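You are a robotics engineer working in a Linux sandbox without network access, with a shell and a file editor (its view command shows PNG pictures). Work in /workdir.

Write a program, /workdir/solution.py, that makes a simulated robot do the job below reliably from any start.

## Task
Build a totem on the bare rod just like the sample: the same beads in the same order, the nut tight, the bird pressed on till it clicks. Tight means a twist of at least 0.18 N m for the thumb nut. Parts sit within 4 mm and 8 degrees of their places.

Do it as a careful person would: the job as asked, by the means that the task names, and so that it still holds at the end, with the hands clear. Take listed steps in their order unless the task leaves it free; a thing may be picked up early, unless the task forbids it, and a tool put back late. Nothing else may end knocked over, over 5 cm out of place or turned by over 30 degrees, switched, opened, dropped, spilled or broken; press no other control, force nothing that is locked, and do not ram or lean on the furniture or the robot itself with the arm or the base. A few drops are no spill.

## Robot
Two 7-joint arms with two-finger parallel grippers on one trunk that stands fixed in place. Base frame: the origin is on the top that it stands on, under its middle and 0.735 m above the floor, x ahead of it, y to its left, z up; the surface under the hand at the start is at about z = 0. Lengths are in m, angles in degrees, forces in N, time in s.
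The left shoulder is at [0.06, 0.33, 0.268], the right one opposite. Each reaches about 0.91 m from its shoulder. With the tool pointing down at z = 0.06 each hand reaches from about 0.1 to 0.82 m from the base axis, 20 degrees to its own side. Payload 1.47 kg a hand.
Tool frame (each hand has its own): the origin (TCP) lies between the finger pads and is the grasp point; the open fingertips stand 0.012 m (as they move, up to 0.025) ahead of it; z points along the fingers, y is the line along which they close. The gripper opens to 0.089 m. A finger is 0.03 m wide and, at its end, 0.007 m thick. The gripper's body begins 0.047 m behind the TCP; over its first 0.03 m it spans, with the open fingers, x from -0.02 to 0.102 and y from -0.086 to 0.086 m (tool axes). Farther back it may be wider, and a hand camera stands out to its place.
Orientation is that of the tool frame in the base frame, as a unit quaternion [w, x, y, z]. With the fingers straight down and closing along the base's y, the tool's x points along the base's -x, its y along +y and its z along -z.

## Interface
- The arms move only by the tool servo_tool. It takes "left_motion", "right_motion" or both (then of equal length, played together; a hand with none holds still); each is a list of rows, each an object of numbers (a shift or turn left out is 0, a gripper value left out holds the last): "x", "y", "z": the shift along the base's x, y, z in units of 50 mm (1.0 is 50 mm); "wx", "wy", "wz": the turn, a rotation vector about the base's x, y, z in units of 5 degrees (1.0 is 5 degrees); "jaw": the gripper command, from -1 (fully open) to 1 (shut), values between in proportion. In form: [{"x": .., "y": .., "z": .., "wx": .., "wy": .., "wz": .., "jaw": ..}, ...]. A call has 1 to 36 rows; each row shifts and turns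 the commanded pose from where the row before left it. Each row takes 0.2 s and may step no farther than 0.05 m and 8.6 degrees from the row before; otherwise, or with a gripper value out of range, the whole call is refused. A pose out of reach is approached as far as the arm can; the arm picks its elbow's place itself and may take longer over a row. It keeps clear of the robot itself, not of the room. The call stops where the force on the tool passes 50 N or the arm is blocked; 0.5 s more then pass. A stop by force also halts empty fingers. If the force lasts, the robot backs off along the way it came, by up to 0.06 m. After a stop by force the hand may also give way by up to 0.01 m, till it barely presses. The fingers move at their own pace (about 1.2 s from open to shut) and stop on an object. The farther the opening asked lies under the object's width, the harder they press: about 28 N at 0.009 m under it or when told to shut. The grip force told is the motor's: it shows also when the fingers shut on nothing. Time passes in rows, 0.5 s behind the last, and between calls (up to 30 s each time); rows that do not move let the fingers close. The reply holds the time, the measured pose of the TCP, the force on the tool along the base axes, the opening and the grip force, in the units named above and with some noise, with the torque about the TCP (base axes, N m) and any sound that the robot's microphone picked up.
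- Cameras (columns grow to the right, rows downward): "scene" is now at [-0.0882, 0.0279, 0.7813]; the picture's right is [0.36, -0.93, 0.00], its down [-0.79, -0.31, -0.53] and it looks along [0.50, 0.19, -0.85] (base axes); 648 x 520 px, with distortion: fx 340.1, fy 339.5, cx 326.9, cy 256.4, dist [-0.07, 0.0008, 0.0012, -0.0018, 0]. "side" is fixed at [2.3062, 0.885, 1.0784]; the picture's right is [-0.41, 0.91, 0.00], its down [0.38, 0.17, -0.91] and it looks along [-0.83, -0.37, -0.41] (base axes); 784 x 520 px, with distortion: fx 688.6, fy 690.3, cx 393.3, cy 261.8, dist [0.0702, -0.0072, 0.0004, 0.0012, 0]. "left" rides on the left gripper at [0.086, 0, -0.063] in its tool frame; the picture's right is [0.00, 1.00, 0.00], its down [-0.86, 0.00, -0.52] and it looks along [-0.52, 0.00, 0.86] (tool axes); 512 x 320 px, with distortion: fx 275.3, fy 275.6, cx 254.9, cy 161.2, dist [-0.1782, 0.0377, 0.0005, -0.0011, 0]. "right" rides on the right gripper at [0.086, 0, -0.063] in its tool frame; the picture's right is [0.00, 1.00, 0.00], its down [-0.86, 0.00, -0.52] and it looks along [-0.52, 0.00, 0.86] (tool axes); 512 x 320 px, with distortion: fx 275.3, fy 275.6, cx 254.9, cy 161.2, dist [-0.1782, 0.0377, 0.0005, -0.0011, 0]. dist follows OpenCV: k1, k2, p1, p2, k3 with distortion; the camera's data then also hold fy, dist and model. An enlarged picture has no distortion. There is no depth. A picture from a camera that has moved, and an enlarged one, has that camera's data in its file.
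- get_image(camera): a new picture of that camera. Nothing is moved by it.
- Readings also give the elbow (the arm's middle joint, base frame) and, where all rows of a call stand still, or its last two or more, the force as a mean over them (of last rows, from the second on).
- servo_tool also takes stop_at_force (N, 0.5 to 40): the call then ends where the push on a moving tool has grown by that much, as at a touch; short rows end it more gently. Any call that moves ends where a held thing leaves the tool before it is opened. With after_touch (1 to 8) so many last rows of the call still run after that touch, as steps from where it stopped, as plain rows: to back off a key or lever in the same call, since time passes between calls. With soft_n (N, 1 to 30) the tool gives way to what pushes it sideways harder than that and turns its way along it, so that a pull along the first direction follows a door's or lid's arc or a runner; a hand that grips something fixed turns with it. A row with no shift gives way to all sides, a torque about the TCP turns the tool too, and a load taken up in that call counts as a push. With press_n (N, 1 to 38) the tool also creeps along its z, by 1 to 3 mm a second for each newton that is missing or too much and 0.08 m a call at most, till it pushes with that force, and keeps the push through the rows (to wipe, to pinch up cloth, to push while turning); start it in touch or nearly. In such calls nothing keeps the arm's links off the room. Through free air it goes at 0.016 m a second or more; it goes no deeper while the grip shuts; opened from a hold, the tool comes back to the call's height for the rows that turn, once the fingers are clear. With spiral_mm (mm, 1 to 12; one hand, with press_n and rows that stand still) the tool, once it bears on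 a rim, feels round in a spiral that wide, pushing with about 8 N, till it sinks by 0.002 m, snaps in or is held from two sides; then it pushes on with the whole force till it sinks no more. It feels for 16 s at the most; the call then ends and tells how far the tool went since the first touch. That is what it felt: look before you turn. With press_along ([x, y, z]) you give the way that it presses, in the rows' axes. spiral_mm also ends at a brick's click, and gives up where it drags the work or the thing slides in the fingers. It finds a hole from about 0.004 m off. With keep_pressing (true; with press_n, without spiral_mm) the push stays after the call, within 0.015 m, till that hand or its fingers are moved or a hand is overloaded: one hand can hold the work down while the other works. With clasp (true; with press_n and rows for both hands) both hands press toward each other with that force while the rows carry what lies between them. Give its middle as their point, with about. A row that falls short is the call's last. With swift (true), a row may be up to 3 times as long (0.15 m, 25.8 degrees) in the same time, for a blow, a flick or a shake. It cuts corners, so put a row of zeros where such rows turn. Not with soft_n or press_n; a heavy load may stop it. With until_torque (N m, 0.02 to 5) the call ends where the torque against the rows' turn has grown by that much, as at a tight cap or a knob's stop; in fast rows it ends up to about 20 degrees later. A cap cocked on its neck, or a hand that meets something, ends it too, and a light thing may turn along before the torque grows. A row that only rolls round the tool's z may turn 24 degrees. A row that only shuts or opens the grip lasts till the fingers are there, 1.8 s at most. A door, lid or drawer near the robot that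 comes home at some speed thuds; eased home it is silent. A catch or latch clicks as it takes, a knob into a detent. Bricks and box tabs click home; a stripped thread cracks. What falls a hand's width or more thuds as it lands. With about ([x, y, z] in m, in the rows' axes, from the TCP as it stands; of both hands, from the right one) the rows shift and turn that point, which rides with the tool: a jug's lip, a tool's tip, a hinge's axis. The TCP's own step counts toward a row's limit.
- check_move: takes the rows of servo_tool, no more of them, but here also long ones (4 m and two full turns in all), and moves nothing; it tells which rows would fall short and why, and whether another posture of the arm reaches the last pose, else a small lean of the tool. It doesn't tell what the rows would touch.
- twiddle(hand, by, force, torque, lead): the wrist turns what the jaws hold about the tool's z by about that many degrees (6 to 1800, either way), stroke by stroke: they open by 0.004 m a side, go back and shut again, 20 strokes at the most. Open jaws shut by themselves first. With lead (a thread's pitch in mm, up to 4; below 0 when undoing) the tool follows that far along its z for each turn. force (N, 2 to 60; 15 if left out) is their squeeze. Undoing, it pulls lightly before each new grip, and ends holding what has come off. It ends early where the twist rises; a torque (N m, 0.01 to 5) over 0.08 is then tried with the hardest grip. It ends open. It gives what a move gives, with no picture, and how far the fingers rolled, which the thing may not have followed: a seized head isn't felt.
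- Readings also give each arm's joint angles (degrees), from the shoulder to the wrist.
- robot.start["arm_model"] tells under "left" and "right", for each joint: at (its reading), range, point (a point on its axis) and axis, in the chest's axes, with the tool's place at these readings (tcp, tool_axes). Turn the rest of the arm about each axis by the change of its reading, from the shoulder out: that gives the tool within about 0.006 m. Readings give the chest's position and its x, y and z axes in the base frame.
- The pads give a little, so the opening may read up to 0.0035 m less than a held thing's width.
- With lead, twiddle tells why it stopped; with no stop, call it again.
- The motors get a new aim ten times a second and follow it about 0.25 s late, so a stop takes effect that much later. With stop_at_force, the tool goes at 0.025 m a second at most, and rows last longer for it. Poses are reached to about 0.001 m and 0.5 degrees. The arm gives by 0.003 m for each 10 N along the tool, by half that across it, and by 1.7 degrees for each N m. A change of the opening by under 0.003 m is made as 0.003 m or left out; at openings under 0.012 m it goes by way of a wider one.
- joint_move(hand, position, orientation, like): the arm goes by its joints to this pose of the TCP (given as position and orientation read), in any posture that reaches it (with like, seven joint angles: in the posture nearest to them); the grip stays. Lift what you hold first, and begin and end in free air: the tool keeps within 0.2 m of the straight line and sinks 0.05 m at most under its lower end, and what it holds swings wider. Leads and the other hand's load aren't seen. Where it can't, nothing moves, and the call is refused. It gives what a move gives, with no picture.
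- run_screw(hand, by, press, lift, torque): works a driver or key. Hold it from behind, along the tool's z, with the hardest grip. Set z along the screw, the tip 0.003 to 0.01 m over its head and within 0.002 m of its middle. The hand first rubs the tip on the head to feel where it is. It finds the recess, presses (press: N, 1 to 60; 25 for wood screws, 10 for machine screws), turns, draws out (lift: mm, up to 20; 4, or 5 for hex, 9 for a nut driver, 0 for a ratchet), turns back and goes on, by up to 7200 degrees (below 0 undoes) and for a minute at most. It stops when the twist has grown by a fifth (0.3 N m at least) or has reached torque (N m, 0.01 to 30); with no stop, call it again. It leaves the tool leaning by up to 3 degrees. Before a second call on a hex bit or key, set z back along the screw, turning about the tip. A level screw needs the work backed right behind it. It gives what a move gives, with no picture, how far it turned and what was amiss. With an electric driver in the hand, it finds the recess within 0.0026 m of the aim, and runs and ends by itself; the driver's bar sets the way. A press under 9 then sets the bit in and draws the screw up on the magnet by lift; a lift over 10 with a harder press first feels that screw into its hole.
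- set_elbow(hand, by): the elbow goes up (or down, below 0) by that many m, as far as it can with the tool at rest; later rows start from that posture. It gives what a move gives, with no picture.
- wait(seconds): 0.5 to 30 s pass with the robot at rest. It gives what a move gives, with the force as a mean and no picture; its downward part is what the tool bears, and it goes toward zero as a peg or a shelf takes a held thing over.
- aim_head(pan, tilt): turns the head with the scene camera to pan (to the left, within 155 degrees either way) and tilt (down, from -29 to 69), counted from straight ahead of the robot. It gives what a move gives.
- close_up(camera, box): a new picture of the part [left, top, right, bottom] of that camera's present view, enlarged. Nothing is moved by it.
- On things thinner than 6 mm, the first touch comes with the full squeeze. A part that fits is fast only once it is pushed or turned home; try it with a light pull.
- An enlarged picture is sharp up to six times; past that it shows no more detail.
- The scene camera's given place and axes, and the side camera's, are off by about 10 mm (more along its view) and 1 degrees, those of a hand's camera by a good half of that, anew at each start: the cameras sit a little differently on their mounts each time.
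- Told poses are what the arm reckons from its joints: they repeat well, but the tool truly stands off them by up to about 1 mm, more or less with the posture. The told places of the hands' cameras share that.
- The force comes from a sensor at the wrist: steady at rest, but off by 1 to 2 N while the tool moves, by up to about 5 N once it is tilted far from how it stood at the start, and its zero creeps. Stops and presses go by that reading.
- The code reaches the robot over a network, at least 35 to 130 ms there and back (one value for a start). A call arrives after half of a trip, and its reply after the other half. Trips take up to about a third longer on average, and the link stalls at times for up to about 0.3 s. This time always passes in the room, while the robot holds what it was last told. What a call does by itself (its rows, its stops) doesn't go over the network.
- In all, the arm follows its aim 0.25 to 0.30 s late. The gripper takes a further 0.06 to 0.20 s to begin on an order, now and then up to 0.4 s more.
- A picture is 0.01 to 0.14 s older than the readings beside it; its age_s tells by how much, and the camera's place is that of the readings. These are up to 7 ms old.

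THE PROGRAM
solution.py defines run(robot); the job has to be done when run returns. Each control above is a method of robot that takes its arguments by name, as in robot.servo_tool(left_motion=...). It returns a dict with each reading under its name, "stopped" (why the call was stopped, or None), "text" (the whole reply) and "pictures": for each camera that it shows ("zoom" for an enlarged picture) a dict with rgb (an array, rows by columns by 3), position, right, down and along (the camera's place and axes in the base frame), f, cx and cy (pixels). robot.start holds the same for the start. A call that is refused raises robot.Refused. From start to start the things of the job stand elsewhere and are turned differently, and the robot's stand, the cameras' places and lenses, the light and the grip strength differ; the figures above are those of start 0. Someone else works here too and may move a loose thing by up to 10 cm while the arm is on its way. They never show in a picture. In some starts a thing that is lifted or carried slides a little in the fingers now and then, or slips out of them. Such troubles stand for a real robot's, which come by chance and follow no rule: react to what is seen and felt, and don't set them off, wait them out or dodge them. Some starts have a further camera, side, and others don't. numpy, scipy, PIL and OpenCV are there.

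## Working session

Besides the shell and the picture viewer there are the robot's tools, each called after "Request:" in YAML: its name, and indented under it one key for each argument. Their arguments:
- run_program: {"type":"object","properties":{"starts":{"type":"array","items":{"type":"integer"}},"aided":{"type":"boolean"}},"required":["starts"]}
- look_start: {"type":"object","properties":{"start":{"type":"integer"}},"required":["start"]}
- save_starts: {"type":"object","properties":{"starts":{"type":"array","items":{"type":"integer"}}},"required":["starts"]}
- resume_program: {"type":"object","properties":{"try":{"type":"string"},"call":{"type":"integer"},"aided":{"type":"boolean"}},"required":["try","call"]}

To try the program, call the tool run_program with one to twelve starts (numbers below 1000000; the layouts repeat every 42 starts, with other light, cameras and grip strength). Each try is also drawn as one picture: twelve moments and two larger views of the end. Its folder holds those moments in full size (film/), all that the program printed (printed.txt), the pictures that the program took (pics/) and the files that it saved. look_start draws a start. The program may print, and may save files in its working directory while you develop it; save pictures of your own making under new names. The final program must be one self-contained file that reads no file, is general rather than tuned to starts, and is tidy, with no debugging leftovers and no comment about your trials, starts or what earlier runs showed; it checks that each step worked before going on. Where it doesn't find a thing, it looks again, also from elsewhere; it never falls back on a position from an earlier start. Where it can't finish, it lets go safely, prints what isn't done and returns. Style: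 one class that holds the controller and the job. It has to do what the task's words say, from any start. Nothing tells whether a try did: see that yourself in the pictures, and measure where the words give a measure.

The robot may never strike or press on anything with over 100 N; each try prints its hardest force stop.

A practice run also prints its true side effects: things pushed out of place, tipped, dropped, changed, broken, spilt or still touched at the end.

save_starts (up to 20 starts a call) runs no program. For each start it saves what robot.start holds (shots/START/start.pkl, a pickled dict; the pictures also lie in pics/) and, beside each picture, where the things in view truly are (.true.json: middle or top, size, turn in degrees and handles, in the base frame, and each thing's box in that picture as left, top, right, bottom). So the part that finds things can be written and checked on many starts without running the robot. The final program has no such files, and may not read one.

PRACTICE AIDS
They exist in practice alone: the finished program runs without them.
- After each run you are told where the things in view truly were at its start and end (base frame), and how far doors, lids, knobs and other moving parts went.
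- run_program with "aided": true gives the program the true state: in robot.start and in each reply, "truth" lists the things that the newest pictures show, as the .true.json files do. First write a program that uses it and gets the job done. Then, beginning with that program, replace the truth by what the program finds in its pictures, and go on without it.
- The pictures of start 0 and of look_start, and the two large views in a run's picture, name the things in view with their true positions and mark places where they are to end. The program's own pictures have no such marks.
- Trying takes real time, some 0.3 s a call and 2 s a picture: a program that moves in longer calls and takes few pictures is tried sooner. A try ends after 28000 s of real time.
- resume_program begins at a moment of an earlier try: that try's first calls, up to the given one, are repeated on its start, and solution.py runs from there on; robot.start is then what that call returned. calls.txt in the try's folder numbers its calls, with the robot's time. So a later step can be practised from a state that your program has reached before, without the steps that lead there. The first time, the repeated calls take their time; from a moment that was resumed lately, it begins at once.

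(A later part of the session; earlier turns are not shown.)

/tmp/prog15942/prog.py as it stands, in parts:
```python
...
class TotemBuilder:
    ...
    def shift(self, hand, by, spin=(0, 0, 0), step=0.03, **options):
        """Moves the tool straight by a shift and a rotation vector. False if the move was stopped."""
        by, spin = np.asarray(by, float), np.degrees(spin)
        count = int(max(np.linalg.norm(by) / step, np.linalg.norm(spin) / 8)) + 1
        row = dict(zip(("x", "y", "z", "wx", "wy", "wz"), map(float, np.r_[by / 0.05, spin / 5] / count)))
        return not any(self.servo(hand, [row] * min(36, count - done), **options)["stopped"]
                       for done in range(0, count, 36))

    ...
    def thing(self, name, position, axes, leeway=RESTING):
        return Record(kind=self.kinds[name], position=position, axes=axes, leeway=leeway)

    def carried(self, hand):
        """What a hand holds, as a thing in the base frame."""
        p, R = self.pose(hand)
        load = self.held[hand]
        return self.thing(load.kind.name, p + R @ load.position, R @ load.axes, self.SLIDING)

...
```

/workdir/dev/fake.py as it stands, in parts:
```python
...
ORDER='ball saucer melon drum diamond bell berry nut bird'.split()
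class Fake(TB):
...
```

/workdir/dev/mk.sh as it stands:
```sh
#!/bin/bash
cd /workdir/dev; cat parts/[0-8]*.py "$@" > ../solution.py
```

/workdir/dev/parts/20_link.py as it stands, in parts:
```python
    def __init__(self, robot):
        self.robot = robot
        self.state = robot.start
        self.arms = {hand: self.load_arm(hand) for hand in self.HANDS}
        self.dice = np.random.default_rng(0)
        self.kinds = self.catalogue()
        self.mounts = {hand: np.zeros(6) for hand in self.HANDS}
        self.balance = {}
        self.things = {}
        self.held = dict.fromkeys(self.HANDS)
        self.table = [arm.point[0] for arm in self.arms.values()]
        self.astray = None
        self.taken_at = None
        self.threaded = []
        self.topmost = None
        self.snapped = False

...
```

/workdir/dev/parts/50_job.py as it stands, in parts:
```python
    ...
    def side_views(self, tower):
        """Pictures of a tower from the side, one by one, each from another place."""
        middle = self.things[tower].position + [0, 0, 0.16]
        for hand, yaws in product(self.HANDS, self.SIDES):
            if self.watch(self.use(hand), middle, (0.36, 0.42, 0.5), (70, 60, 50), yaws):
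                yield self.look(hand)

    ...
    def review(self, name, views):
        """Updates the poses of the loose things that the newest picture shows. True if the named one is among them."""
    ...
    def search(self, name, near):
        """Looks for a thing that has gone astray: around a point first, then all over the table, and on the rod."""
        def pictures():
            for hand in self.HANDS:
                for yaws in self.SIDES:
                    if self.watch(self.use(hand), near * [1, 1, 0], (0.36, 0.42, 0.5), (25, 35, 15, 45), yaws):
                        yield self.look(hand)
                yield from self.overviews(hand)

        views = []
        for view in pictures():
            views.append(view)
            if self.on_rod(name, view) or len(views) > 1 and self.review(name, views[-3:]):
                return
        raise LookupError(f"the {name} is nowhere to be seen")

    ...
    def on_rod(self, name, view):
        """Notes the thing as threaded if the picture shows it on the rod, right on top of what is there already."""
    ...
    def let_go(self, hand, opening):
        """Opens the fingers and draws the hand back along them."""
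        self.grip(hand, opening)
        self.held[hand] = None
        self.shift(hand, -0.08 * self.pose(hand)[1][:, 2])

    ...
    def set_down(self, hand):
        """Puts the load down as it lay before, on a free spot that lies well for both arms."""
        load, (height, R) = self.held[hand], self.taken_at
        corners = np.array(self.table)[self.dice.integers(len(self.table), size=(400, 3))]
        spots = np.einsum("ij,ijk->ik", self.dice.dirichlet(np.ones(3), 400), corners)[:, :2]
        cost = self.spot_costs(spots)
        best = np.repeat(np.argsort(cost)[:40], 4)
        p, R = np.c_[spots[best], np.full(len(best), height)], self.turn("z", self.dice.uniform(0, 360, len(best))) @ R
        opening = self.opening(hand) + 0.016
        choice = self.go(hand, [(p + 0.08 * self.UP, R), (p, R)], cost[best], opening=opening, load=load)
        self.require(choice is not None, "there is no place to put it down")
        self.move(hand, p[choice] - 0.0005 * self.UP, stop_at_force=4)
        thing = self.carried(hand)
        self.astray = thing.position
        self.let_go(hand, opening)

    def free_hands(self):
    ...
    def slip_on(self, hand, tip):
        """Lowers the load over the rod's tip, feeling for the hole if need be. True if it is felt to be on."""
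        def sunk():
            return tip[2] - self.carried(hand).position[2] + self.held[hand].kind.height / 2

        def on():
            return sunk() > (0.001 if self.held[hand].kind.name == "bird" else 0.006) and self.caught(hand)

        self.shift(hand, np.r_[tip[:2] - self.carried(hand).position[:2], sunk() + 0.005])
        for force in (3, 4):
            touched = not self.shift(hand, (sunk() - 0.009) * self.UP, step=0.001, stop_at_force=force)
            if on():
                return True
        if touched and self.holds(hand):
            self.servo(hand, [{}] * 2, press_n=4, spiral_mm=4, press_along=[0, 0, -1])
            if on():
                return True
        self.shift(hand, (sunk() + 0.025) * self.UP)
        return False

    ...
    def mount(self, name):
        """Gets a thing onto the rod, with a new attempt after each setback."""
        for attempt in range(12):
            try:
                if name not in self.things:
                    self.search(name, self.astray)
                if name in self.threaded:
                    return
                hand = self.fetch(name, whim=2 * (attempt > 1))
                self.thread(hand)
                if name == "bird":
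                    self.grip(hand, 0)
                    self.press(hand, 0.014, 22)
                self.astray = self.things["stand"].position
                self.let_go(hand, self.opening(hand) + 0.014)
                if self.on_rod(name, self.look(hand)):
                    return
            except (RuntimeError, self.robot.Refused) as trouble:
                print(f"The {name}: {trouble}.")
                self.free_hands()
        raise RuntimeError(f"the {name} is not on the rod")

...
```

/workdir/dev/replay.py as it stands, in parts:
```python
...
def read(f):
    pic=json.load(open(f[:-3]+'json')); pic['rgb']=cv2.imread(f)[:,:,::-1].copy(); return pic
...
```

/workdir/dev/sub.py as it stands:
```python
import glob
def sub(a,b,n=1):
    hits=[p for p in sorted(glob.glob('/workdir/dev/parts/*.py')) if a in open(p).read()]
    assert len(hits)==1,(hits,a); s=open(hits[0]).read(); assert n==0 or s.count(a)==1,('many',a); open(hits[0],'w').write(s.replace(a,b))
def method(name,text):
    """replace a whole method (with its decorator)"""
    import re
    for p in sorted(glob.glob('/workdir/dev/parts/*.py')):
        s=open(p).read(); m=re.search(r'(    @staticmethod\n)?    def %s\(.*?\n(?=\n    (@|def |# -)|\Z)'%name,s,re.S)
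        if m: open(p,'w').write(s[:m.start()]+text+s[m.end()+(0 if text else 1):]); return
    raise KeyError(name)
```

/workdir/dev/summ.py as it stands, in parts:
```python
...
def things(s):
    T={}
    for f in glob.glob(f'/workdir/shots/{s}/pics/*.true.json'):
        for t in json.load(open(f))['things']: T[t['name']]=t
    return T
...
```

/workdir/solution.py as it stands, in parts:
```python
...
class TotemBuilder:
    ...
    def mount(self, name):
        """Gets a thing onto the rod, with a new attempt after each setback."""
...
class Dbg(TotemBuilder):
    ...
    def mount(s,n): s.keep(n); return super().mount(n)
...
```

```bash
cd /workdir/dev; cat > e.py <<'EOF'
from sub import *
sub("around a point first, then all over the table, and on the rod.","around a point first, then all over the table.")
sub("if self.on_rod(name, view) or len(views) > 1 and self.review(name, views[-3:]):","if len(views) > 1 and self.review(name, views[-3:]):")
sub('''                if name not in self.things:
                    self.search(name, self.astray)
                if name in self.threaded:
                    return
''','''                if self.maybe_on_rod == name and any(self.on_rod(name, view) for view in self.side_views("stand")):
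                    return
                self.maybe_on_rod = None
                if name not in self.things:
                    self.search(name, self.astray)
''')
sub("        self.astray = None\n","        self.astray = None\n        self.maybe_on_rod = None\n")
sub('''        thing = self.carried(hand)
        self.astray = thing.position
        self.let_go(hand, opening)
''','''        self.astray, self.maybe_on_rod = self.carried(hand).position, None
        self.let_go(hand, opening)
''')
sub('''        self.shift(hand, np.r_[tip[:2] - self.carried(hand).position[:2], sunk() + 0.005])
''','''        self.maybe_on_rod = self.held[hand].kind.name
        self.shift(hand, np.r_[tip[:2] - self.carried(hand).position[:2], sunk() + 0.005])
''')
EOF
python e.py; diff -r old/parts_v4 parts; awk 'length>120' parts/*.py; sed -n '/    def slip_on/,/^    # ---/p' parts/50_job.py
```

```text
diff -r old/parts_v4/20_link.py parts/20_link.py
13a14
>         self.maybe_on_rod = None
diff -r old/parts_v4/50_job.py parts/50_job.py
84c84
<         """Looks for a thing that has gone astray: around a point first, then all over the table, and on the rod."""
---
>         """Looks for a thing that has gone astray: around a point first, then all over the table."""
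95c95
<             if self.on_rod(name, view) or len(views) > 1 and self.review(name, views[-3:]):
---
>             if len(views) > 1 and self.review(name, views[-3:]):
289,290c289
<         thing = self.carried(hand)
<         self.astray = thing.position
---
>         self.astray, self.maybe_on_rod = self.carried(hand).position, None
374a374
>         self.maybe_on_rod = self.held[hand].kind.name
461a462,464
>                 if self.maybe_on_rod == name and any(self.on_rod(name, view) for view in self.side_views("stand")):
>                     return
>                 self.maybe_on_rod = None
464,465d466
<                 if name in self.threaded:
<                     return
    def slip_on(self, hand, tip):
        """Lowers the load over the rod's tip, feeling for the hole if need be. True if it is felt to be on."""
        def sunk():
            return tip[2] - self.carried(hand).position[2] + self.held[hand].kind.height / 2

        def on():
            return sunk() > (0.001 if self.held[hand].kind.name == "bird" else 0.006) and self.caught(hand)

        self.maybe_on_rod = self.held[hand].kind.name
        self.shift(hand, np.r_[tip[:2] - self.carried(hand).position[:2], sunk() + 0.005])
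        for force in (3, 4):
            touched = not self.shift(hand, (sunk() - 0.009) * self.UP, step=0.001, stop_at_force=force)
            if on():
                return True
        if touched and self.holds(hand):
            self.servo(hand, [{}] * 2, press_n=4, spiral_mm=4, press_along=[0, 0, -1])
            if on():
                return True
        self.shift(hand, (sunk() + 0.025) * self.UP)
        return False

    def swivel(self, hand, spin, by=(0, 0, 0)):
        """Turns the hand about the point where it grips its load."""
        self.shift(hand, by, spin, about=(self.pose(hand)[1] @ self.grip_point(self.held[hand])).tolist())

    def ease(self, hand, free):
        """Follows the rod's push and twist on a threaded bead, as against the free readings, till it runs loose."""
        for _ in range(4):
            heading = np.cross(self.pose(hand)[1][:, 1], self.UP)
            push, cant = (self.force(hand) - free.force) * [1, 1, 0], (self.torque(hand) - free.torque) @ heading
            if np.linalg.norm(push) > 1.8 or abs(cant) > free.doubt:
                self.swivel(hand, heading * np.radians(np.clip(10 * cant, -1.3, 1.3)), 0.0003 * push.clip(-5, 5))

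    def slide(self, hand, height, free):
        """Slides a threaded bead till its middle is at this height."""
        for force in (4, 5, 6, 8, 10, 12, 15, 18):
            self.ease(hand, free)
            gap = self.carried(hand).position[2] - height
            if abs(gap) < 0.003 or not self.holds(hand):
                return
            if self.shift(hand, -gap * self.UP, step=0.005, stop_at_force=force, soft_n=2):
                return

    def swing(self, hand, R, free):
        """Swings the hand to the given axes about a bead on the rod's tip, so that it turns between the fingers."""
        load, spin = self.held[hand], self.spin(self.pose(hand)[1], R)
        if np.linalg.norm(spin) > 0.1:
            self.slide(hand, self.ROD_TOP - load.kind.height / 2 - 0.004, free)
            pivot, upright = self.grip_point(load), self.carried(hand).axes
            # The sensor's zero shifts as the hand tilts.
            free.doubt = 0.2
            slack = 0.07 * spin / np.linalg.norm(spin)
            for part in ((spin + slack) / 2, (spin + slack) / 2, -slack):
                self.ease(hand, free)
                self.swivel(hand, part)
            load.axes = self.pose(hand)[1].T @ upright
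            load.position = pivot - load.axes @ load.kind.grip

    def thread(self, hand):
        """Puts the load on the rod, as far down as it goes without force or as the hand can take it."""
        misses = 0
        for _ in range(6):
            load = self.held[hand]
            poses, cost = self.threadings(load)
            choice = self.go(hand, poses, cost, opening=self.opening(hand) + 0.014, load=load, work="stand")
            self.require(choice is not None, "this hand cannot bring it to the rod")
            _, beside, over, _, _, (p, R), _ = [(p[choice], R[choice]) for p, R in poses]
            views = [self.look(hand)]
            self.require(self.move(hand, *beside), "the move over the rod was stopped")
            views.append(self.look(hand))
            if self.load_slid(hand, views[-1]):
                continue
            tip = self.rod_tip(views)
            self.require(tip is None or self.move(hand, *over), "the move over the rod was stopped")
            free = Record(force=self.force(hand), torque=self.torque(hand), doubt=0.07)
            if tip is None or not self.slip_on(hand, tip):
                misses += 1
                if misses > 1:
                    self.find_towers(list(self.overviews(hand)))
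                continue
            height = (p + R @ load.position)[2]
            self.swing(hand, R, free)
            if load.kind.name in self.ONE_WAY_UP and self.carried(hand).axes[2, 2] < 0:
                self.slide(hand, self.ROD_TOP + load.kind.height / 2 + 0.02, free)
                continue
            if load.kind.name in self.FASTENERS:
                self.shift(hand, (height - self.carried(hand).position[2]) * self.UP, step=0.002, stop_at_force=4)
            else:
                self.slide(hand, height, free)
            return
        raise RuntimeError("it does not go on the rod")

    def mount(self, name):
        """Gets a thing onto the rod, with a new attempt after each setback."""
        for attempt in range(12):
            try:
                if self.maybe_on_rod == name and any(self.on_rod(name, view) for view in self.side_views("stand")):
                    return
                self.maybe_on_rod = None
                if name not in self.things:
                    self.search(name, self.astray)
                hand = self.fetch(name, whim=2 * (attempt > 1))
                self.thread(hand)
                if name == "bird":
                    self.grip(hand, 0)
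                    self.press(hand, 0.014, 22)
                self.astray = self.things["stand"].position
                self.let_go(hand, self.opening(hand) + 0.014)
                if self.on_rod(name, self.look(hand)):
                    return
            except (RuntimeError, self.robot.Refused) as trouble:
                print(f"The {name}: {trouble}.")
                self.free_hands()
        raise RuntimeError(f"the {name} is not on the rod")

    # ------------------------------------------------------------------ nut and bird
```

```bash
cd /workdir/dev; cat > t7.py <<'EOF'
from fake import *
out=[]
for n in range(int(sys.argv[1]),42,6):
    s=Fake(n)
    if not {'stand','sample'}<=s.things.keys(): continue
    s.threaded=ORDER[:n%8]; name=ORDER[n%8]; s.things.pop(name,0); s.look=lambda h:h; seen=[]
    s.on_rod=lambda name,v: seen.append(v) or False
    s.maybe_on_rod=name
    def search(*a): raise LookupError
    s.search=search
    try: s.mount(name)
    except LookupError: out.append((n,len(seen),s.maybe_on_rod))
print(out)
EOF
(python t7.py 0 & python t7.py 3; wait); ./mk.sh parts/90_run.py; cp ../solution.py old/final_v5.py; cp -r parts old/parts_v5; md5sum ../solution.py; python -c "import ast;ast.parse(open('/workdir/solution.py').read())"; tail -8 ../solution.py
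```

```text
[(0, 8, None), (6, 7, None), (12, 8, None), (18, 8, None), (24, 7, None), (30, 8, None), (36, 7, None)]
[(3, 6, None), (9, 8, None), (15, 7, None), (21, 7, None), (27, 8, None), (33, 7, None), (39, 7, None)]
9a5e358cc40bc2f4c641b269cf686c6e  ../solution.py
            try:
                self.park(hand)
            except (RuntimeError, self.robot.Refused) as trouble:
                print(f"The {hand} arm is not parked: {trouble}.")


def run(robot):
    TotemBuilder(robot).work()
```

Request:
run_program:
  starts: [165,167,168,170,171,172,173,174,175,176,205,208]

```text
start 165: the program ran to its end; ended at 830 s after 448 calls; force stops 0; side effects: none; picture: runs/074_start165/film.png
truly, at the start (base frame, m): totem stand middle [0.368, 0.102, 0.144], turned -46.0 degrees; ball bead middle [0.341, -0.19, 0.02], turned 157.0 degrees; saucer bead middle [0.515, 0.218, 0.009], turned -40.0 degrees; melon bead middle [0.567, 0.094, 0.018], turned -174.0 degrees; drum bead middle [0.33, 0.265, 0.015], turned 131.0 degrees; diamond bead middle [0.087, 0.079, 0.015], turned -148.0 degrees; bell bead middle [0.675, 0.13, 0.017], turned 22.0 degrees; berry bead middle [0.467, 0.023, 0.014], turned 143.0 degrees; thumb nut middle [0.244, -0.009, 0.007], turned -103.0 degrees; bird finial middle [0.568, -0.056, 0.012], turned -162.0 degrees; sample totem middle [0.433, 0.353, 0.163], turned 49.0 degrees; cone bead middle [0.424, -0.085, 0.016], turned 45.0 degrees; barrel bead middle [0.29, -0.092, 0.023], turned 45.0 degrees
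truly, at the end (base frame, m): totem stand middle [0.368, 0.102, 0.144], turned -47.0 degrees; ball bead middle [0.367, 0.101, 0.065], turned -159.0 degrees; saucer bead middle [0.367, 0.101, 0.094], turned -90.0 degrees; melon bead middle [0.367, 0.102, 0.121], turned -168.0 degrees; drum bead middle [0.368, 0.103, 0.154], turned 136.0 degrees; diamond bead middle [0.369, 0.102, 0.184], turned -23.0 degrees; bell bead middle [0.368, 0.103, 0.216], turned -9.0 degrees; berry bead middle [0.368, 0.101, 0.246], turned 117.0 degrees; thumb nut middle [0.368, 0.102, 0.267], turned -90.0 degrees; bird finial middle [0.367, 0.102, 0.303], turned -39.0 degrees
The drum: the lift was stopped.
The bird: the lift was stopped.

start 167: the program ran to its end; ended at 745 s after 425 calls; force stops 0; side effects: none; picture: runs/074_start167/film.png
truly, at the start (base frame, m): totem stand middle [0.474, 0.163, 0.144], turned 45.0 degrees; ball bead middle [0.24, 0.07, 0.02], turned -118.0 degrees; saucer bead middle [0.537, 0.389, 0.009], turned 68.0 degrees; melon bead middle [0.415, 0.039, 0.018], turned -13.0 degrees; drum bead middle [0.55, 0.272, 0.015], turned 53.0 degrees; diamond bead middle [0.611, 0.208, 0.015], turned -37.0 degrees; bell bead middle [0.678, 0.253, 0.017], turned -66.0 degrees; berry bead middle [0.382, 0.29, 0.014], turned -165.0 degrees; thumb nut middle [0.696, 0.14, 0.007], turned -166.0 degrees; bird finial middle [0.567, 0.078, 0.012], turned -102.0 degrees; sample totem middle [0.309, 0.407, 0.163], turned 33.0 degrees; cone bead middle [0.495, -0.014, 0.016], turned 45.0 degrees; barrel bead middle [0.361, -0.021, 0.023], turned 45.0 degrees
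truly, at the end (base frame, m): totem stand middle [0.474, 0.163, 0.144], turned 45.0 degrees; ball bead middle [0.474, 0.162, 0.065], turned 174.0 degrees; saucer bead middle [0.473, 0.163, 0.094], turned -20.0 degrees; melon bead middle [0.473, 0.163, 0.121], turned 30.0 degrees; drum bead middle [0.473, 0.162, 0.154], turned 99.0 degrees; diamond bead middle [0.475, 0.163, 0.184], turned -39.0 degrees; bell bead middle [0.474, 0.163, 0.216], turned -82.0 degrees; berry bead middle [0.474, 0.164, 0.246], turned 90.0 degrees; thumb nut middle [0.474, 0.163, 0.267], turned 161.0 degrees; bird finial middle [0.475, 0.163, 0.303], turned -139.0 degrees; sample totem middle [0.309, 0.407, 0.163], turned 33.0 degrees

start 168: the program ran to its end; ended at 532 s after 391 calls; force stops 0; side effects: none; picture: runs/074_start168/film.png
truly, at the start (base frame, m): totem stand middle [0.339, 0.158, 0.144], turned -91.0 degrees; ball bead middle [0.47, 0.013, 0.02], turned 29.0 degrees; saucer bead middle [0.477, 0.2, 0.009], turned 7.0 degrees; melon bead middle [0.387, 0.281, 0.018], turned 13.0 degrees; drum bead middle [0.248, -0.004, 0.015], turned -17.0 degrees; diamond bead middle [0.472, 0.111, 0.015], turned -104.0 degrees; bell bead middle [0.552, 0.381, 0.017], turned 34.0 degrees; berry bead middle [0.381, 0.002, 0.014], turned -138.0 degrees; thumb nut middle [0.226, 0.185, 0.007], turned -20.0 degrees; bird finial middle [0.576, 0.155, 0.012], turned 113.0 degrees; barrel bead middle [0.47, -0.06, 0.023], turned 90.0 degrees; sample totem middle [0.105, 0.196, 0.163], turned 91.0 degrees; cone bead middle [0.56, 0.04, 0.016], turned 90.0 degrees
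truly, at the end (base frame, m): totem stand middle [0.339, 0.158, 0.144], turned -91.0 degrees; ball bead middle [0.338, 0.157, 0.065], turned 4.0 degrees; saucer bead middle [0.338, 0.158, 0.094], turned 73.0 degrees; melon bead middle [0.34, 0.158, 0.121], turned -147.0 degrees; drum bead middle [0.34, 0.158, 0.154], turned 30.0 degrees; diamond bead middle [0.338, 0.157, 0.184], turned -134.0 degrees; bell bead middle [0.339, 0.158, 0.216], turned -12.0 degrees; berry bead middle [0.34, 0.158, 0.247], turned -152.0 degrees; thumb nut middle [0.197, 0.166, 0.007], turned -131.0 degrees; bird finial middle [0.576, 0.155, 0.012], turned 113.0 degrees
The nut: the lift was stopped.
The nut: no hand could get around it.
The nut: no hand could get around it.
The nut: no hand could get around it.
The nut: no hand could get around it.
The nut: no hand could get around it.
The nut: no hand could get around it.
The nut: no hand could get around it.
The nut: no hand could get around it.
The nut: no hand could get around it.
The nut: no hand could get around it.
The nut: no hand could get around it.
The totem is not finished: the nut is not on the rod. Not done: nut, bird.

start 170: the program ran to its end; ended at 790 s after 410 calls; force stops 0; side effects: none; picture: runs/074_start170/film.png
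truly, at the start (base frame, m): totem stand middle [0.474, 0.163, 0.144], turned 45.0 degrees; ball bead middle [0.431, -0.121, 0.02], turned -68.0 degrees; saucer bead middle [0.602, 0.109, 0.009], turned -16.0 degrees; melon bead middle [0.797, 0.196, 0.018], turned 53.0 degrees; drum bead middle [0.305, 0.126, 0.015], turned -81.0 degrees; diamond bead middle [0.348, 0.202, 0.015], turned -111.0 degrees; bell bead middle [0.692, 0.187, 0.017], turned 179.0 degrees; berry bead middle [0.613, 0.262, 0.014], turned 119.0 degrees; thumb nut middle [0.442, 0.311, 0.007], turned 21.0 degrees; bird finial middle [0.539, 0.409, 0.012], turned -15.0 degrees; sample totem middle [0.333, 0.384, 0.163], turned 67.0 degrees; cone bead middle [0.495, -0.014, 0.016], turned 45.0 degrees; barrel bead middle [0.361, -0.021, 0.023], turned 45.0 degrees
truly, at the end (base frame, m): totem stand middle [0.474, 0.163, 0.144], turned 44.0 degrees; ball bead middle [0.474, 0.162, 0.065], turned -39.0 degrees; saucer bead middle [0.474, 0.163, 0.094], turned -31.0 degrees; melon bead middle [0.473, 0.164, 0.121], turned -83.0 degrees; drum bead middle [0.474, 0.164, 0.154], turned 51.0 degrees; diamond bead middle [0.475, 0.163, 0.184], turned -126.0 degrees; bell bead middle [0.474, 0.163, 0.216], turned 157.0 degrees; berry bead middle [0.474, 0.164, 0.246], turned 99.0 degrees; thumb nut middle [0.474, 0.163, 0.267], turned -174.0 degrees; bird finial middle [0.473, 0.164, 0.303], turned -20.0 degrees; sample totem middle [0.333, 0.384, 0.163], turned 67.0 degrees

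start 171: the program ran to its end; ended at 811 s after 429 calls; force stops 0; side effects: none; picture: runs/074_start171/film.png
truly, at the start (base frame, m): totem stand middle [0.499, 0.217, 0.144], turned -162.0 degrees; ball bead middle [0.414, -0.083, 0.02], turned 111.0 degrees; saucer bead middle [0.437, 0.051, 0.009], turned 170.0 degrees; melon bead middle [0.559, 0.071, 0.018], turned -85.0 degrees; drum bead middle [0.334, 0.071, 0.015], turned 87.0 degrees; diamond bead middle [0.242, -0.004, 0.015], turned 57.0 degrees; bell bead middle [0.7, 0.195, 0.017], turned -143.0 degrees; berry bead middle [0.602, 0.286, 0.014], turned 48.0 degrees; thumb nut middle [0.319, 0.224, 0.007], turned 173.0 degrees; bird finial middle [0.547, -0.064, 0.012], turned -109.0 degrees; sample totem middle [0.344, 0.451, 0.163], turned 58.0 degrees; cone bead middle [0.495, -0.014, 0.016], turned 45.0 degrees; barrel bead middle [0.361, -0.021, 0.023], turned 45.0 degrees
truly, at the end (base frame, m): totem stand middle [0.499, 0.217, 0.144], turned -162.0 degrees; ball bead middle [0.498, 0.218, 0.065], turned 41.0 degrees; saucer bead middle [0.498, 0.218, 0.094], turned 176.0 degrees; melon bead middle [0.498, 0.217, 0.121], turned 25.0 degrees; drum bead middle [0.498, 0.217, 0.154], turned -162.0 degrees; diamond bead middle [0.498, 0.216, 0.184], turned 103.0 degrees; bell bead middle [0.498, 0.216, 0.216], turned -140.0 degrees; berry bead middle [0.498, 0.217, 0.246], turned 71.0 degrees; thumb nut middle [0.499, 0.217, 0.267], turned 49.0 degrees; bird finial middle [0.5, 0.217, 0.303], turned 179.0 degrees; sample totem middle [0.344, 0.451, 0.163], turned 58.0 degrees
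The drum: the lift was stopped.

start 172: the program ran to its end; ended at 754 s after 404 calls; force stops 0; side effects: none; picture: runs/074_start172/film.png
truly, at the start (base frame, m): totem stand middle [0.407, 0.183, 0.144], turned 17.0 degrees; ball bead middle [0.292, 0.089, 0.02], turned 14.0 degrees; saucer bead middle [0.504, 0.334, 0.009], turned 120.0 degrees; melon bead middle [0.642, 0.08, 0.018], turned 35.0 degrees; drum bead middle [0.192, 0.074, 0.015], turned 38.0 degrees; diamond bead middle [0.631, 0.254, 0.015], turned -96.0 degrees; bell bead middle [0.695, 0.176, 0.017], turned -94.0 degrees; berry bead middle [0.555, 0.221, 0.014], turned 64.0 degrees; thumb nut middle [0.364, -0.017, 0.007], turned 16.0 degrees; bird finial middle [0.147, 0.005, 0.012], turned 52.0 degrees; sample totem middle [0.348, 0.42, 0.163], turned 80.0 degrees; cone bead middle [0.46, -0.05, 0.016], turned 45.0 degrees; barrel bead middle [0.325, -0.057, 0.023], turned 45.0 degrees
truly, at the end (base frame, m): totem stand middle [0.407, 0.183, 0.144], turned 17.0 degrees; ball bead middle [0.408, 0.183, 0.065], turned 39.0 degrees; saucer bead middle [0.407, 0.184, 0.094], turned 62.0 degrees; melon bead middle [0.407, 0.183, 0.121], turned 166.0 degrees; drum bead middle [0.408, 0.184, 0.154], turned 48.0 degrees; diamond bead middle [0.407, 0.183, 0.184], turned -167.0 degrees; bell bead middle [0.407, 0.183, 0.216], turned -134.0 degrees; berry bead middle [0.407, 0.183, 0.246], turned 53.0 degrees; thumb nut middle [0.407, 0.183, 0.267], turned 2.0 degrees; bird finial middle [0.408, 0.183, 0.303], turned 160.0 degrees; sample totem middle [0.348, 0.42, 0.163], turned 80.0 degrees

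start 173: the program ran to its end; ended at 766 s after 406 calls; force stops 0; side effects: none; picture: runs/074_start173/film.png
truly, at the start (base frame, m): totem stand middle [0.462, 0.167, 0.144], turned 48.0 degrees; ball bead middle [0.664, 0.057, 0.02], turned -71.0 degrees; saucer bead middle [0.308, 0.221, 0.009], turned 130.0 degrees; melon bead middle [0.563, 0.06, 0.018], turned -45.0 degrees; drum bead middle [0.388, -0.089, 0.015], turned -112.0 degrees; diamond bead middle [0.209, 0.042, 0.015], turned 52.0 degrees; bell bead middle [0.629, 0.205, 0.017], turned -11.0 degrees; berry bead middle [0.427, 0.317, 0.014], turned 78.0 degrees; thumb nut middle [0.387, -0.196, 0.007], turned -30.0 degrees; bird finial middle [0.766, 0.176, 0.012], turned -79.0 degrees; cone bead middle [0.495, -0.014, 0.016], turned 45.0 degrees; barrel bead middle [0.361, -0.021, 0.023], turned 45.0 degrees; sample totem middle [0.37, 0.445, 0.163], turned 33.0 degrees
truly, at the end (base frame, m): totem stand middle [0.462, 0.167, 0.144], turned 48.0 degrees; ball bead middle [0.463, 0.166, 0.065], turned 29.0 degrees; saucer bead middle [0.461, 0.167, 0.094], turned 65.0 degrees; melon bead middle [0.461, 0.166, 0.121], turned 89.0 degrees; drum bead middle [0.462, 0.167, 0.154], turned -111.0 degrees; diamond bead middle [0.461, 0.166, 0.184], turned 90.0 degrees; bell bead middle [0.463, 0.167, 0.216], turned 8.0 degrees; berry bead middle [0.461, 0.166, 0.246], turned 63.0 degrees; thumb nut middle [0.462, 0.167, 0.267], turned -43.0 degrees; bird finial middle [0.461, 0.167, 0.303], turned -21.0 degrees; sample totem middle [0.37, 0.445, 0.163], turned 33.0 degrees

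start 174: the program ran to its end; ended at 779 s after 420 calls; force stops 0; side effects: none; picture: runs/074_start174/film.png
truly, at the start (base frame, m): totem stand middle [0.476, 0.302, 0.144], turned 152.0 degrees; ball bead middle [0.703, 0.175, 0.02], turned 33.0 degrees; saucer bead middle [0.674, 0.316, 0.009], turned -35.0 degrees; melon bead middle [0.595, 0.2, 0.018], turned 50.0 degrees; drum bead middle [0.25, 0.089, 0.015], turned 9.0 degrees; diamond bead middle [0.4, 0.155, 0.015], turned -50.0 degrees; bell bead middle [0.759, 0.233, 0.017], turned -142.0 degrees; berry bead middle [0.579, 0.432, 0.014], turned 31.0 degrees; thumb nut middle [0.357, 0.067, 0.007], turned -23.0 degrees; bird finial middle [0.537, 0.153, 0.012], turned 137.0 degrees; sample totem middle [0.401, 0.495, 0.163], turned 29.0 degrees; barrel bead middle [0.396, 0.014, 0.023], turned 45.0 degrees; cone bead middle [0.53, 0.021, 0.016], turned 45.0 degrees
truly, at the end (base frame, m): totem stand middle [0.476, 0.302, 0.144], turned 152.0 degrees; ball bead middle [0.477, 0.302, 0.065], turned 117.0 degrees; saucer bead middle [0.476, 0.302, 0.094], turned 2.0 degrees; melon bead middle [0.477, 0.301, 0.121], turned 139.0 degrees; drum bead middle [0.477, 0.301, 0.154], turned 146.0 degrees; diamond bead middle [0.476, 0.301, 0.184], turned -21.0 degrees; bell bead middle [0.476, 0.302, 0.216], turned -178.0 degrees; berry bead middle [0.476, 0.301, 0.246], turned -2.0 degrees; thumb nut middle [0.476, 0.302, 0.267], turned -48.0 degrees; bird finial middle [0.477, 0.302, 0.303], turned -159.0 degrees; sample totem middle [0.401, 0.495, 0.163], turned 29.0 degrees
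The drum: it moved, or something is in the way.

start 175: the program ran to its end; ended at 760 s after 419 calls; force stops 0; side effects: none; picture: runs/074_start175/film.png
truly, at the start (base frame, m): totem stand middle [0.271, 0.357, 0.144], turned -9.0 degrees; ball bead middle [0.604, 0.087, 0.02], turned -54.0 degrees; saucer bead middle [0.443, 0.5, 0.009], turned 20.0 degrees; melon bead middle [0.476, 0.407, 0.018], turned 150.0 degrees; drum bead middle [0.311, 0.144, 0.015], turned 113.0 degrees; diamond bead middle [0.452, 0.295, 0.015], turned -90.0 degrees; bell bead middle [0.548, 0.57, 0.017], turned -52.0 degrees; berry bead middle [0.298, 0.507, 0.014], turned -66.0 degrees; thumb nut middle [0.607, 0.368, 0.007], turned 72.0 degrees; bird finial middle [0.34, 0.603, 0.012], turned -172.0 degrees; barrel bead middle [0.47, 0.14, 0.023], turned 90.0 degrees; cone bead middle [0.56, 0.24, 0.016], turned 90.0 degrees; sample totem middle [0.174, 0.551, 0.163], turned 77.0 degrees
truly, at the end (base frame, m): totem stand middle [0.271, 0.357, 0.144], turned -9.0 degrees; ball bead middle [0.271, 0.358, 0.065], turned -84.0 degrees; saucer bead middle [0.271, 0.357, 0.094], turned 78.0 degrees; melon bead middle [0.27, 0.357, 0.121], turned -112.0 degrees; drum bead middle [0.27, 0.357, 0.154], turned 110.0 degrees; diamond bead middle [0.271, 0.358, 0.184], turned -157.0 degrees; bell bead middle [0.271, 0.356, 0.216], turned -57.0 degrees; berry bead middle [0.271, 0.358, 0.246], turned -127.0 degrees; thumb nut middle [0.271, 0.357, 0.267], turned 37.0 degrees; bird finial middle [0.27, 0.357, 0.303], turned 0.0 degrees; sample totem middle [0.174, 0.551, 0.163], turned 77.0 degrees
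The saucer: it moved, or something is in the way.

start 176: the program ran to its end; ended at 781 s after 438 calls; force stops 0; side effects: none; picture: runs/074_start176/film.png
truly, at the start (base frame, m): totem stand middle [0.513, 0.181, 0.144], turned -148.0 degrees; ball bead middle [0.358, -0.161, 0.02], turned 83.0 degrees; saucer bead middle [0.665, 0.301, 0.009], turned -50.0 degrees; melon bead middle [0.635, 0.053, 0.018], turned 71.0 degrees; drum bead middle [0.403, 0.033, 0.015], turned 99.0 degrees; diamond bead middle [0.349, 0.092, 0.015], turned -166.0 degrees; bell bead middle [0.587, 0.341, 0.017], turned 34.0 degrees; berry bead middle [0.369, 0.301, 0.014], turned 67.0 degrees; thumb nut middle [0.653, 0.216, 0.007], turned 160.0 degrees; bird finial middle [0.691, 0.115, 0.012], turned -155.0 degrees; sample totem middle [0.406, 0.439, 0.163], turned 38.0 degrees; cone bead middle [0.495, -0.014, 0.016], turned 45.0 degrees; barrel bead middle [0.361, -0.021, 0.023], turned 45.0 degrees
truly, at the end (base frame, m): totem stand middle [0.513, 0.182, 0.144], turned -148.0 degrees; ball bead middle [0.514, 0.181, 0.065], turned 16.0 degrees; saucer bead middle [0.513, 0.183, 0.094], turned -69.0 degrees; melon bead middle [0.512, 0.181, 0.121], turned 92.0 degrees; drum bead middle [0.514, 0.181, 0.154], turned 161.0 degrees; diamond bead middle [0.512, 0.182, 0.184], turned -154.0 degrees; bell bead middle [0.512, 0.181, 0.216], turned 3.0 degrees; berry bead middle [0.512, 0.182, 0.246], turned -19.0 degrees; thumb nut middle [0.513, 0.182, 0.267], turned 169.0 degrees; bird finial middle [0.514, 0.182, 0.303], turned -180.0 degrees; sample totem middle [0.406, 0.439, 0.163], turned 38.0 degrees
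The ball: it lies elsewhere now.
The ball: it lies elsewhere now.
The drum: it slid to the fingertips.

start 205: the program ran to its end; ended at 729 s after 403 calls; force stops 0; side effects: none; picture: runs/074_start205/film.png
truly, at the start (base frame, m): totem stand middle [0.453, 0.116, 0.144], turned 122.0 degrees; ball bead middle [0.614, 0.083, 0.02], turned 42.0 degrees; saucer bead middle [0.544, 0.277, 0.009], turned 117.0 degrees; melon bead middle [0.624, 0.222, 0.018], turned -24.0 degrees; drum bead middle [0.293, 0.184, 0.015], turned -99.0 degrees; diamond bead middle [0.168, 0.137, 0.015], turned 45.0 degrees; bell bead middle [0.712, 0.148, 0.017], turned 180.0 degrees; berry bead middle [0.625, 0.357, 0.014], turned 151.0 degrees; thumb nut middle [0.746, 0.236, 0.007], turned 45.0 degrees; bird finial middle [0.425, 0.286, 0.012], turned -26.0 degrees; sample totem middle [0.308, 0.403, 0.163], turned 21.0 degrees; cone bead middle [0.495, -0.014, 0.016], turned 45.0 degrees; barrel bead middle [0.361, -0.021, 0.023], turned 45.0 degrees
truly, at the end (base frame, m): totem stand middle [0.452, 0.116, 0.144], turned 122.0 degrees; ball bead middle [0.452, 0.117, 0.065], turned 122.0 degrees; saucer bead middle [0.452, 0.116, 0.094], turned 120.0 degrees; melon bead middle [0.453, 0.116, 0.121], turned 40.0 degrees; drum bead middle [0.453, 0.116, 0.154], turned -132.0 degrees; diamond bead middle [0.452, 0.116, 0.184], turned -158.0 degrees; bell bead middle [0.452, 0.117, 0.216], turned -135.0 degrees; berry bead middle [0.452, 0.116, 0.246], turned 126.0 degrees; thumb nut middle [0.452, 0.116, 0.267], turned -26.0 degrees; bird finial middle [0.452, 0.117, 0.303], turned -20.0 degrees; sample totem middle [0.308, 0.403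, 0.163], turned 21.0 degrees

start 208: the program ran to its end; ended at 832 s after 449 calls; force stops 0; side effects: none; picture: runs/074_start208/film.png
truly, at the start (base frame, m): totem stand middle [0.504, 0.158, 0.144], turned 40.0 degrees; ball bead middle [0.384, -0.19, 0.02], turned -23.0 degrees; saucer bead middle [0.627, 0.221, 0.009], turned 46.0 degrees; melon bead middle [0.434, 0.069, 0.018], turned -36.0 degrees; drum bead middle [0.371, 0.132, 0.015], turned -117.0 degrees; diamond bead middle [0.591, 0.362, 0.015], turned 126.0 degrees; bell bead middle [0.689, 0.287, 0.017], turned 107.0 degrees; berry bead middle [0.568, 0.266, 0.014], turned 13.0 degrees; thumb nut middle [0.357, 0.273, 0.007], turned 47.0 degrees; bird finial middle [0.622, 0.083, 0.012], turned -67.0 degrees; cone bead middle [0.495, -0.014, 0.016], turned 45.0 degrees; barrel bead middle [0.361, -0.021, 0.023], turned 45.0 degrees; sample totem middle [0.397, 0.442, 0.163], turned 15.0 degrees
truly, at the end (base frame, m): totem stand middle [0.504, 0.158, 0.144], turned 40.0 degrees; ball bead middle [0.505, 0.158, 0.065], turned 39.0 degrees; saucer bead middle [0.504, 0.157, 0.094], turned 86.0 degrees; melon bead middle [0.504, 0.157, 0.121], turned -8.0 degrees; drum bead middle [0.505, 0.158, 0.154], turned -64.0 degrees; diamond bead middle [0.505, 0.159, 0.184], turned 96.0 degrees; bell bead middle [0.504, 0.158, 0.216], turned 126.0 degrees; berry bead middle [0.505, 0.158, 0.246], turned 3.0 degrees; thumb nut middle [0.504, 0.158, 0.267], turned -163.0 degrees; bird finial middle [0.503, 0.158, 0.303], turned 4.0 degrees; sample totem middle [0.397, 0.442, 0.163], turned 15.0 degrees
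The bird: the lift was stopped.
```

```bash
cd /workdir; md5sum solution.py dev/old/final_v5.py; wc -l solution.py; ls dev dev/parts; ls | tail -20
```

```text
9a5e358cc40bc2f4c641b269cf686c6e  solution.py
9a5e358cc40bc2f4c641b269cf686c6e  dev/old/final_v5.py
1474 solution.py
dev:
abort.py
aid.py
birdfit.py
brief.py
carry.py
data.py
dbg.py
diag.py
e.py
fake.py
feas.py
kin.py
l2.py
last.py
lay.py
mk.sh
mont.py
mounts.pkl
moved.py
near.py
old
parts
pics.py
r_all.py
r_drop.py
r_flip.py
r_inj.py
r_sv.py
r_sw.py
r_x.py
reach.py
replay.py
setb.py
shape
shifts.py
slid.py
sub.py
summ.py
t.py
t2.py
t3.py
t4.py
t5.py
t6.py
t7.py
xlib.py

dev/parts:
10_head.py
15_kinds.py
20_link.py
30_kin.py
35_shapes.py
40_sight.py
50_job.py
90_run.py
__pycache__
dev
pics
runs
shots
solution.py
start0
```

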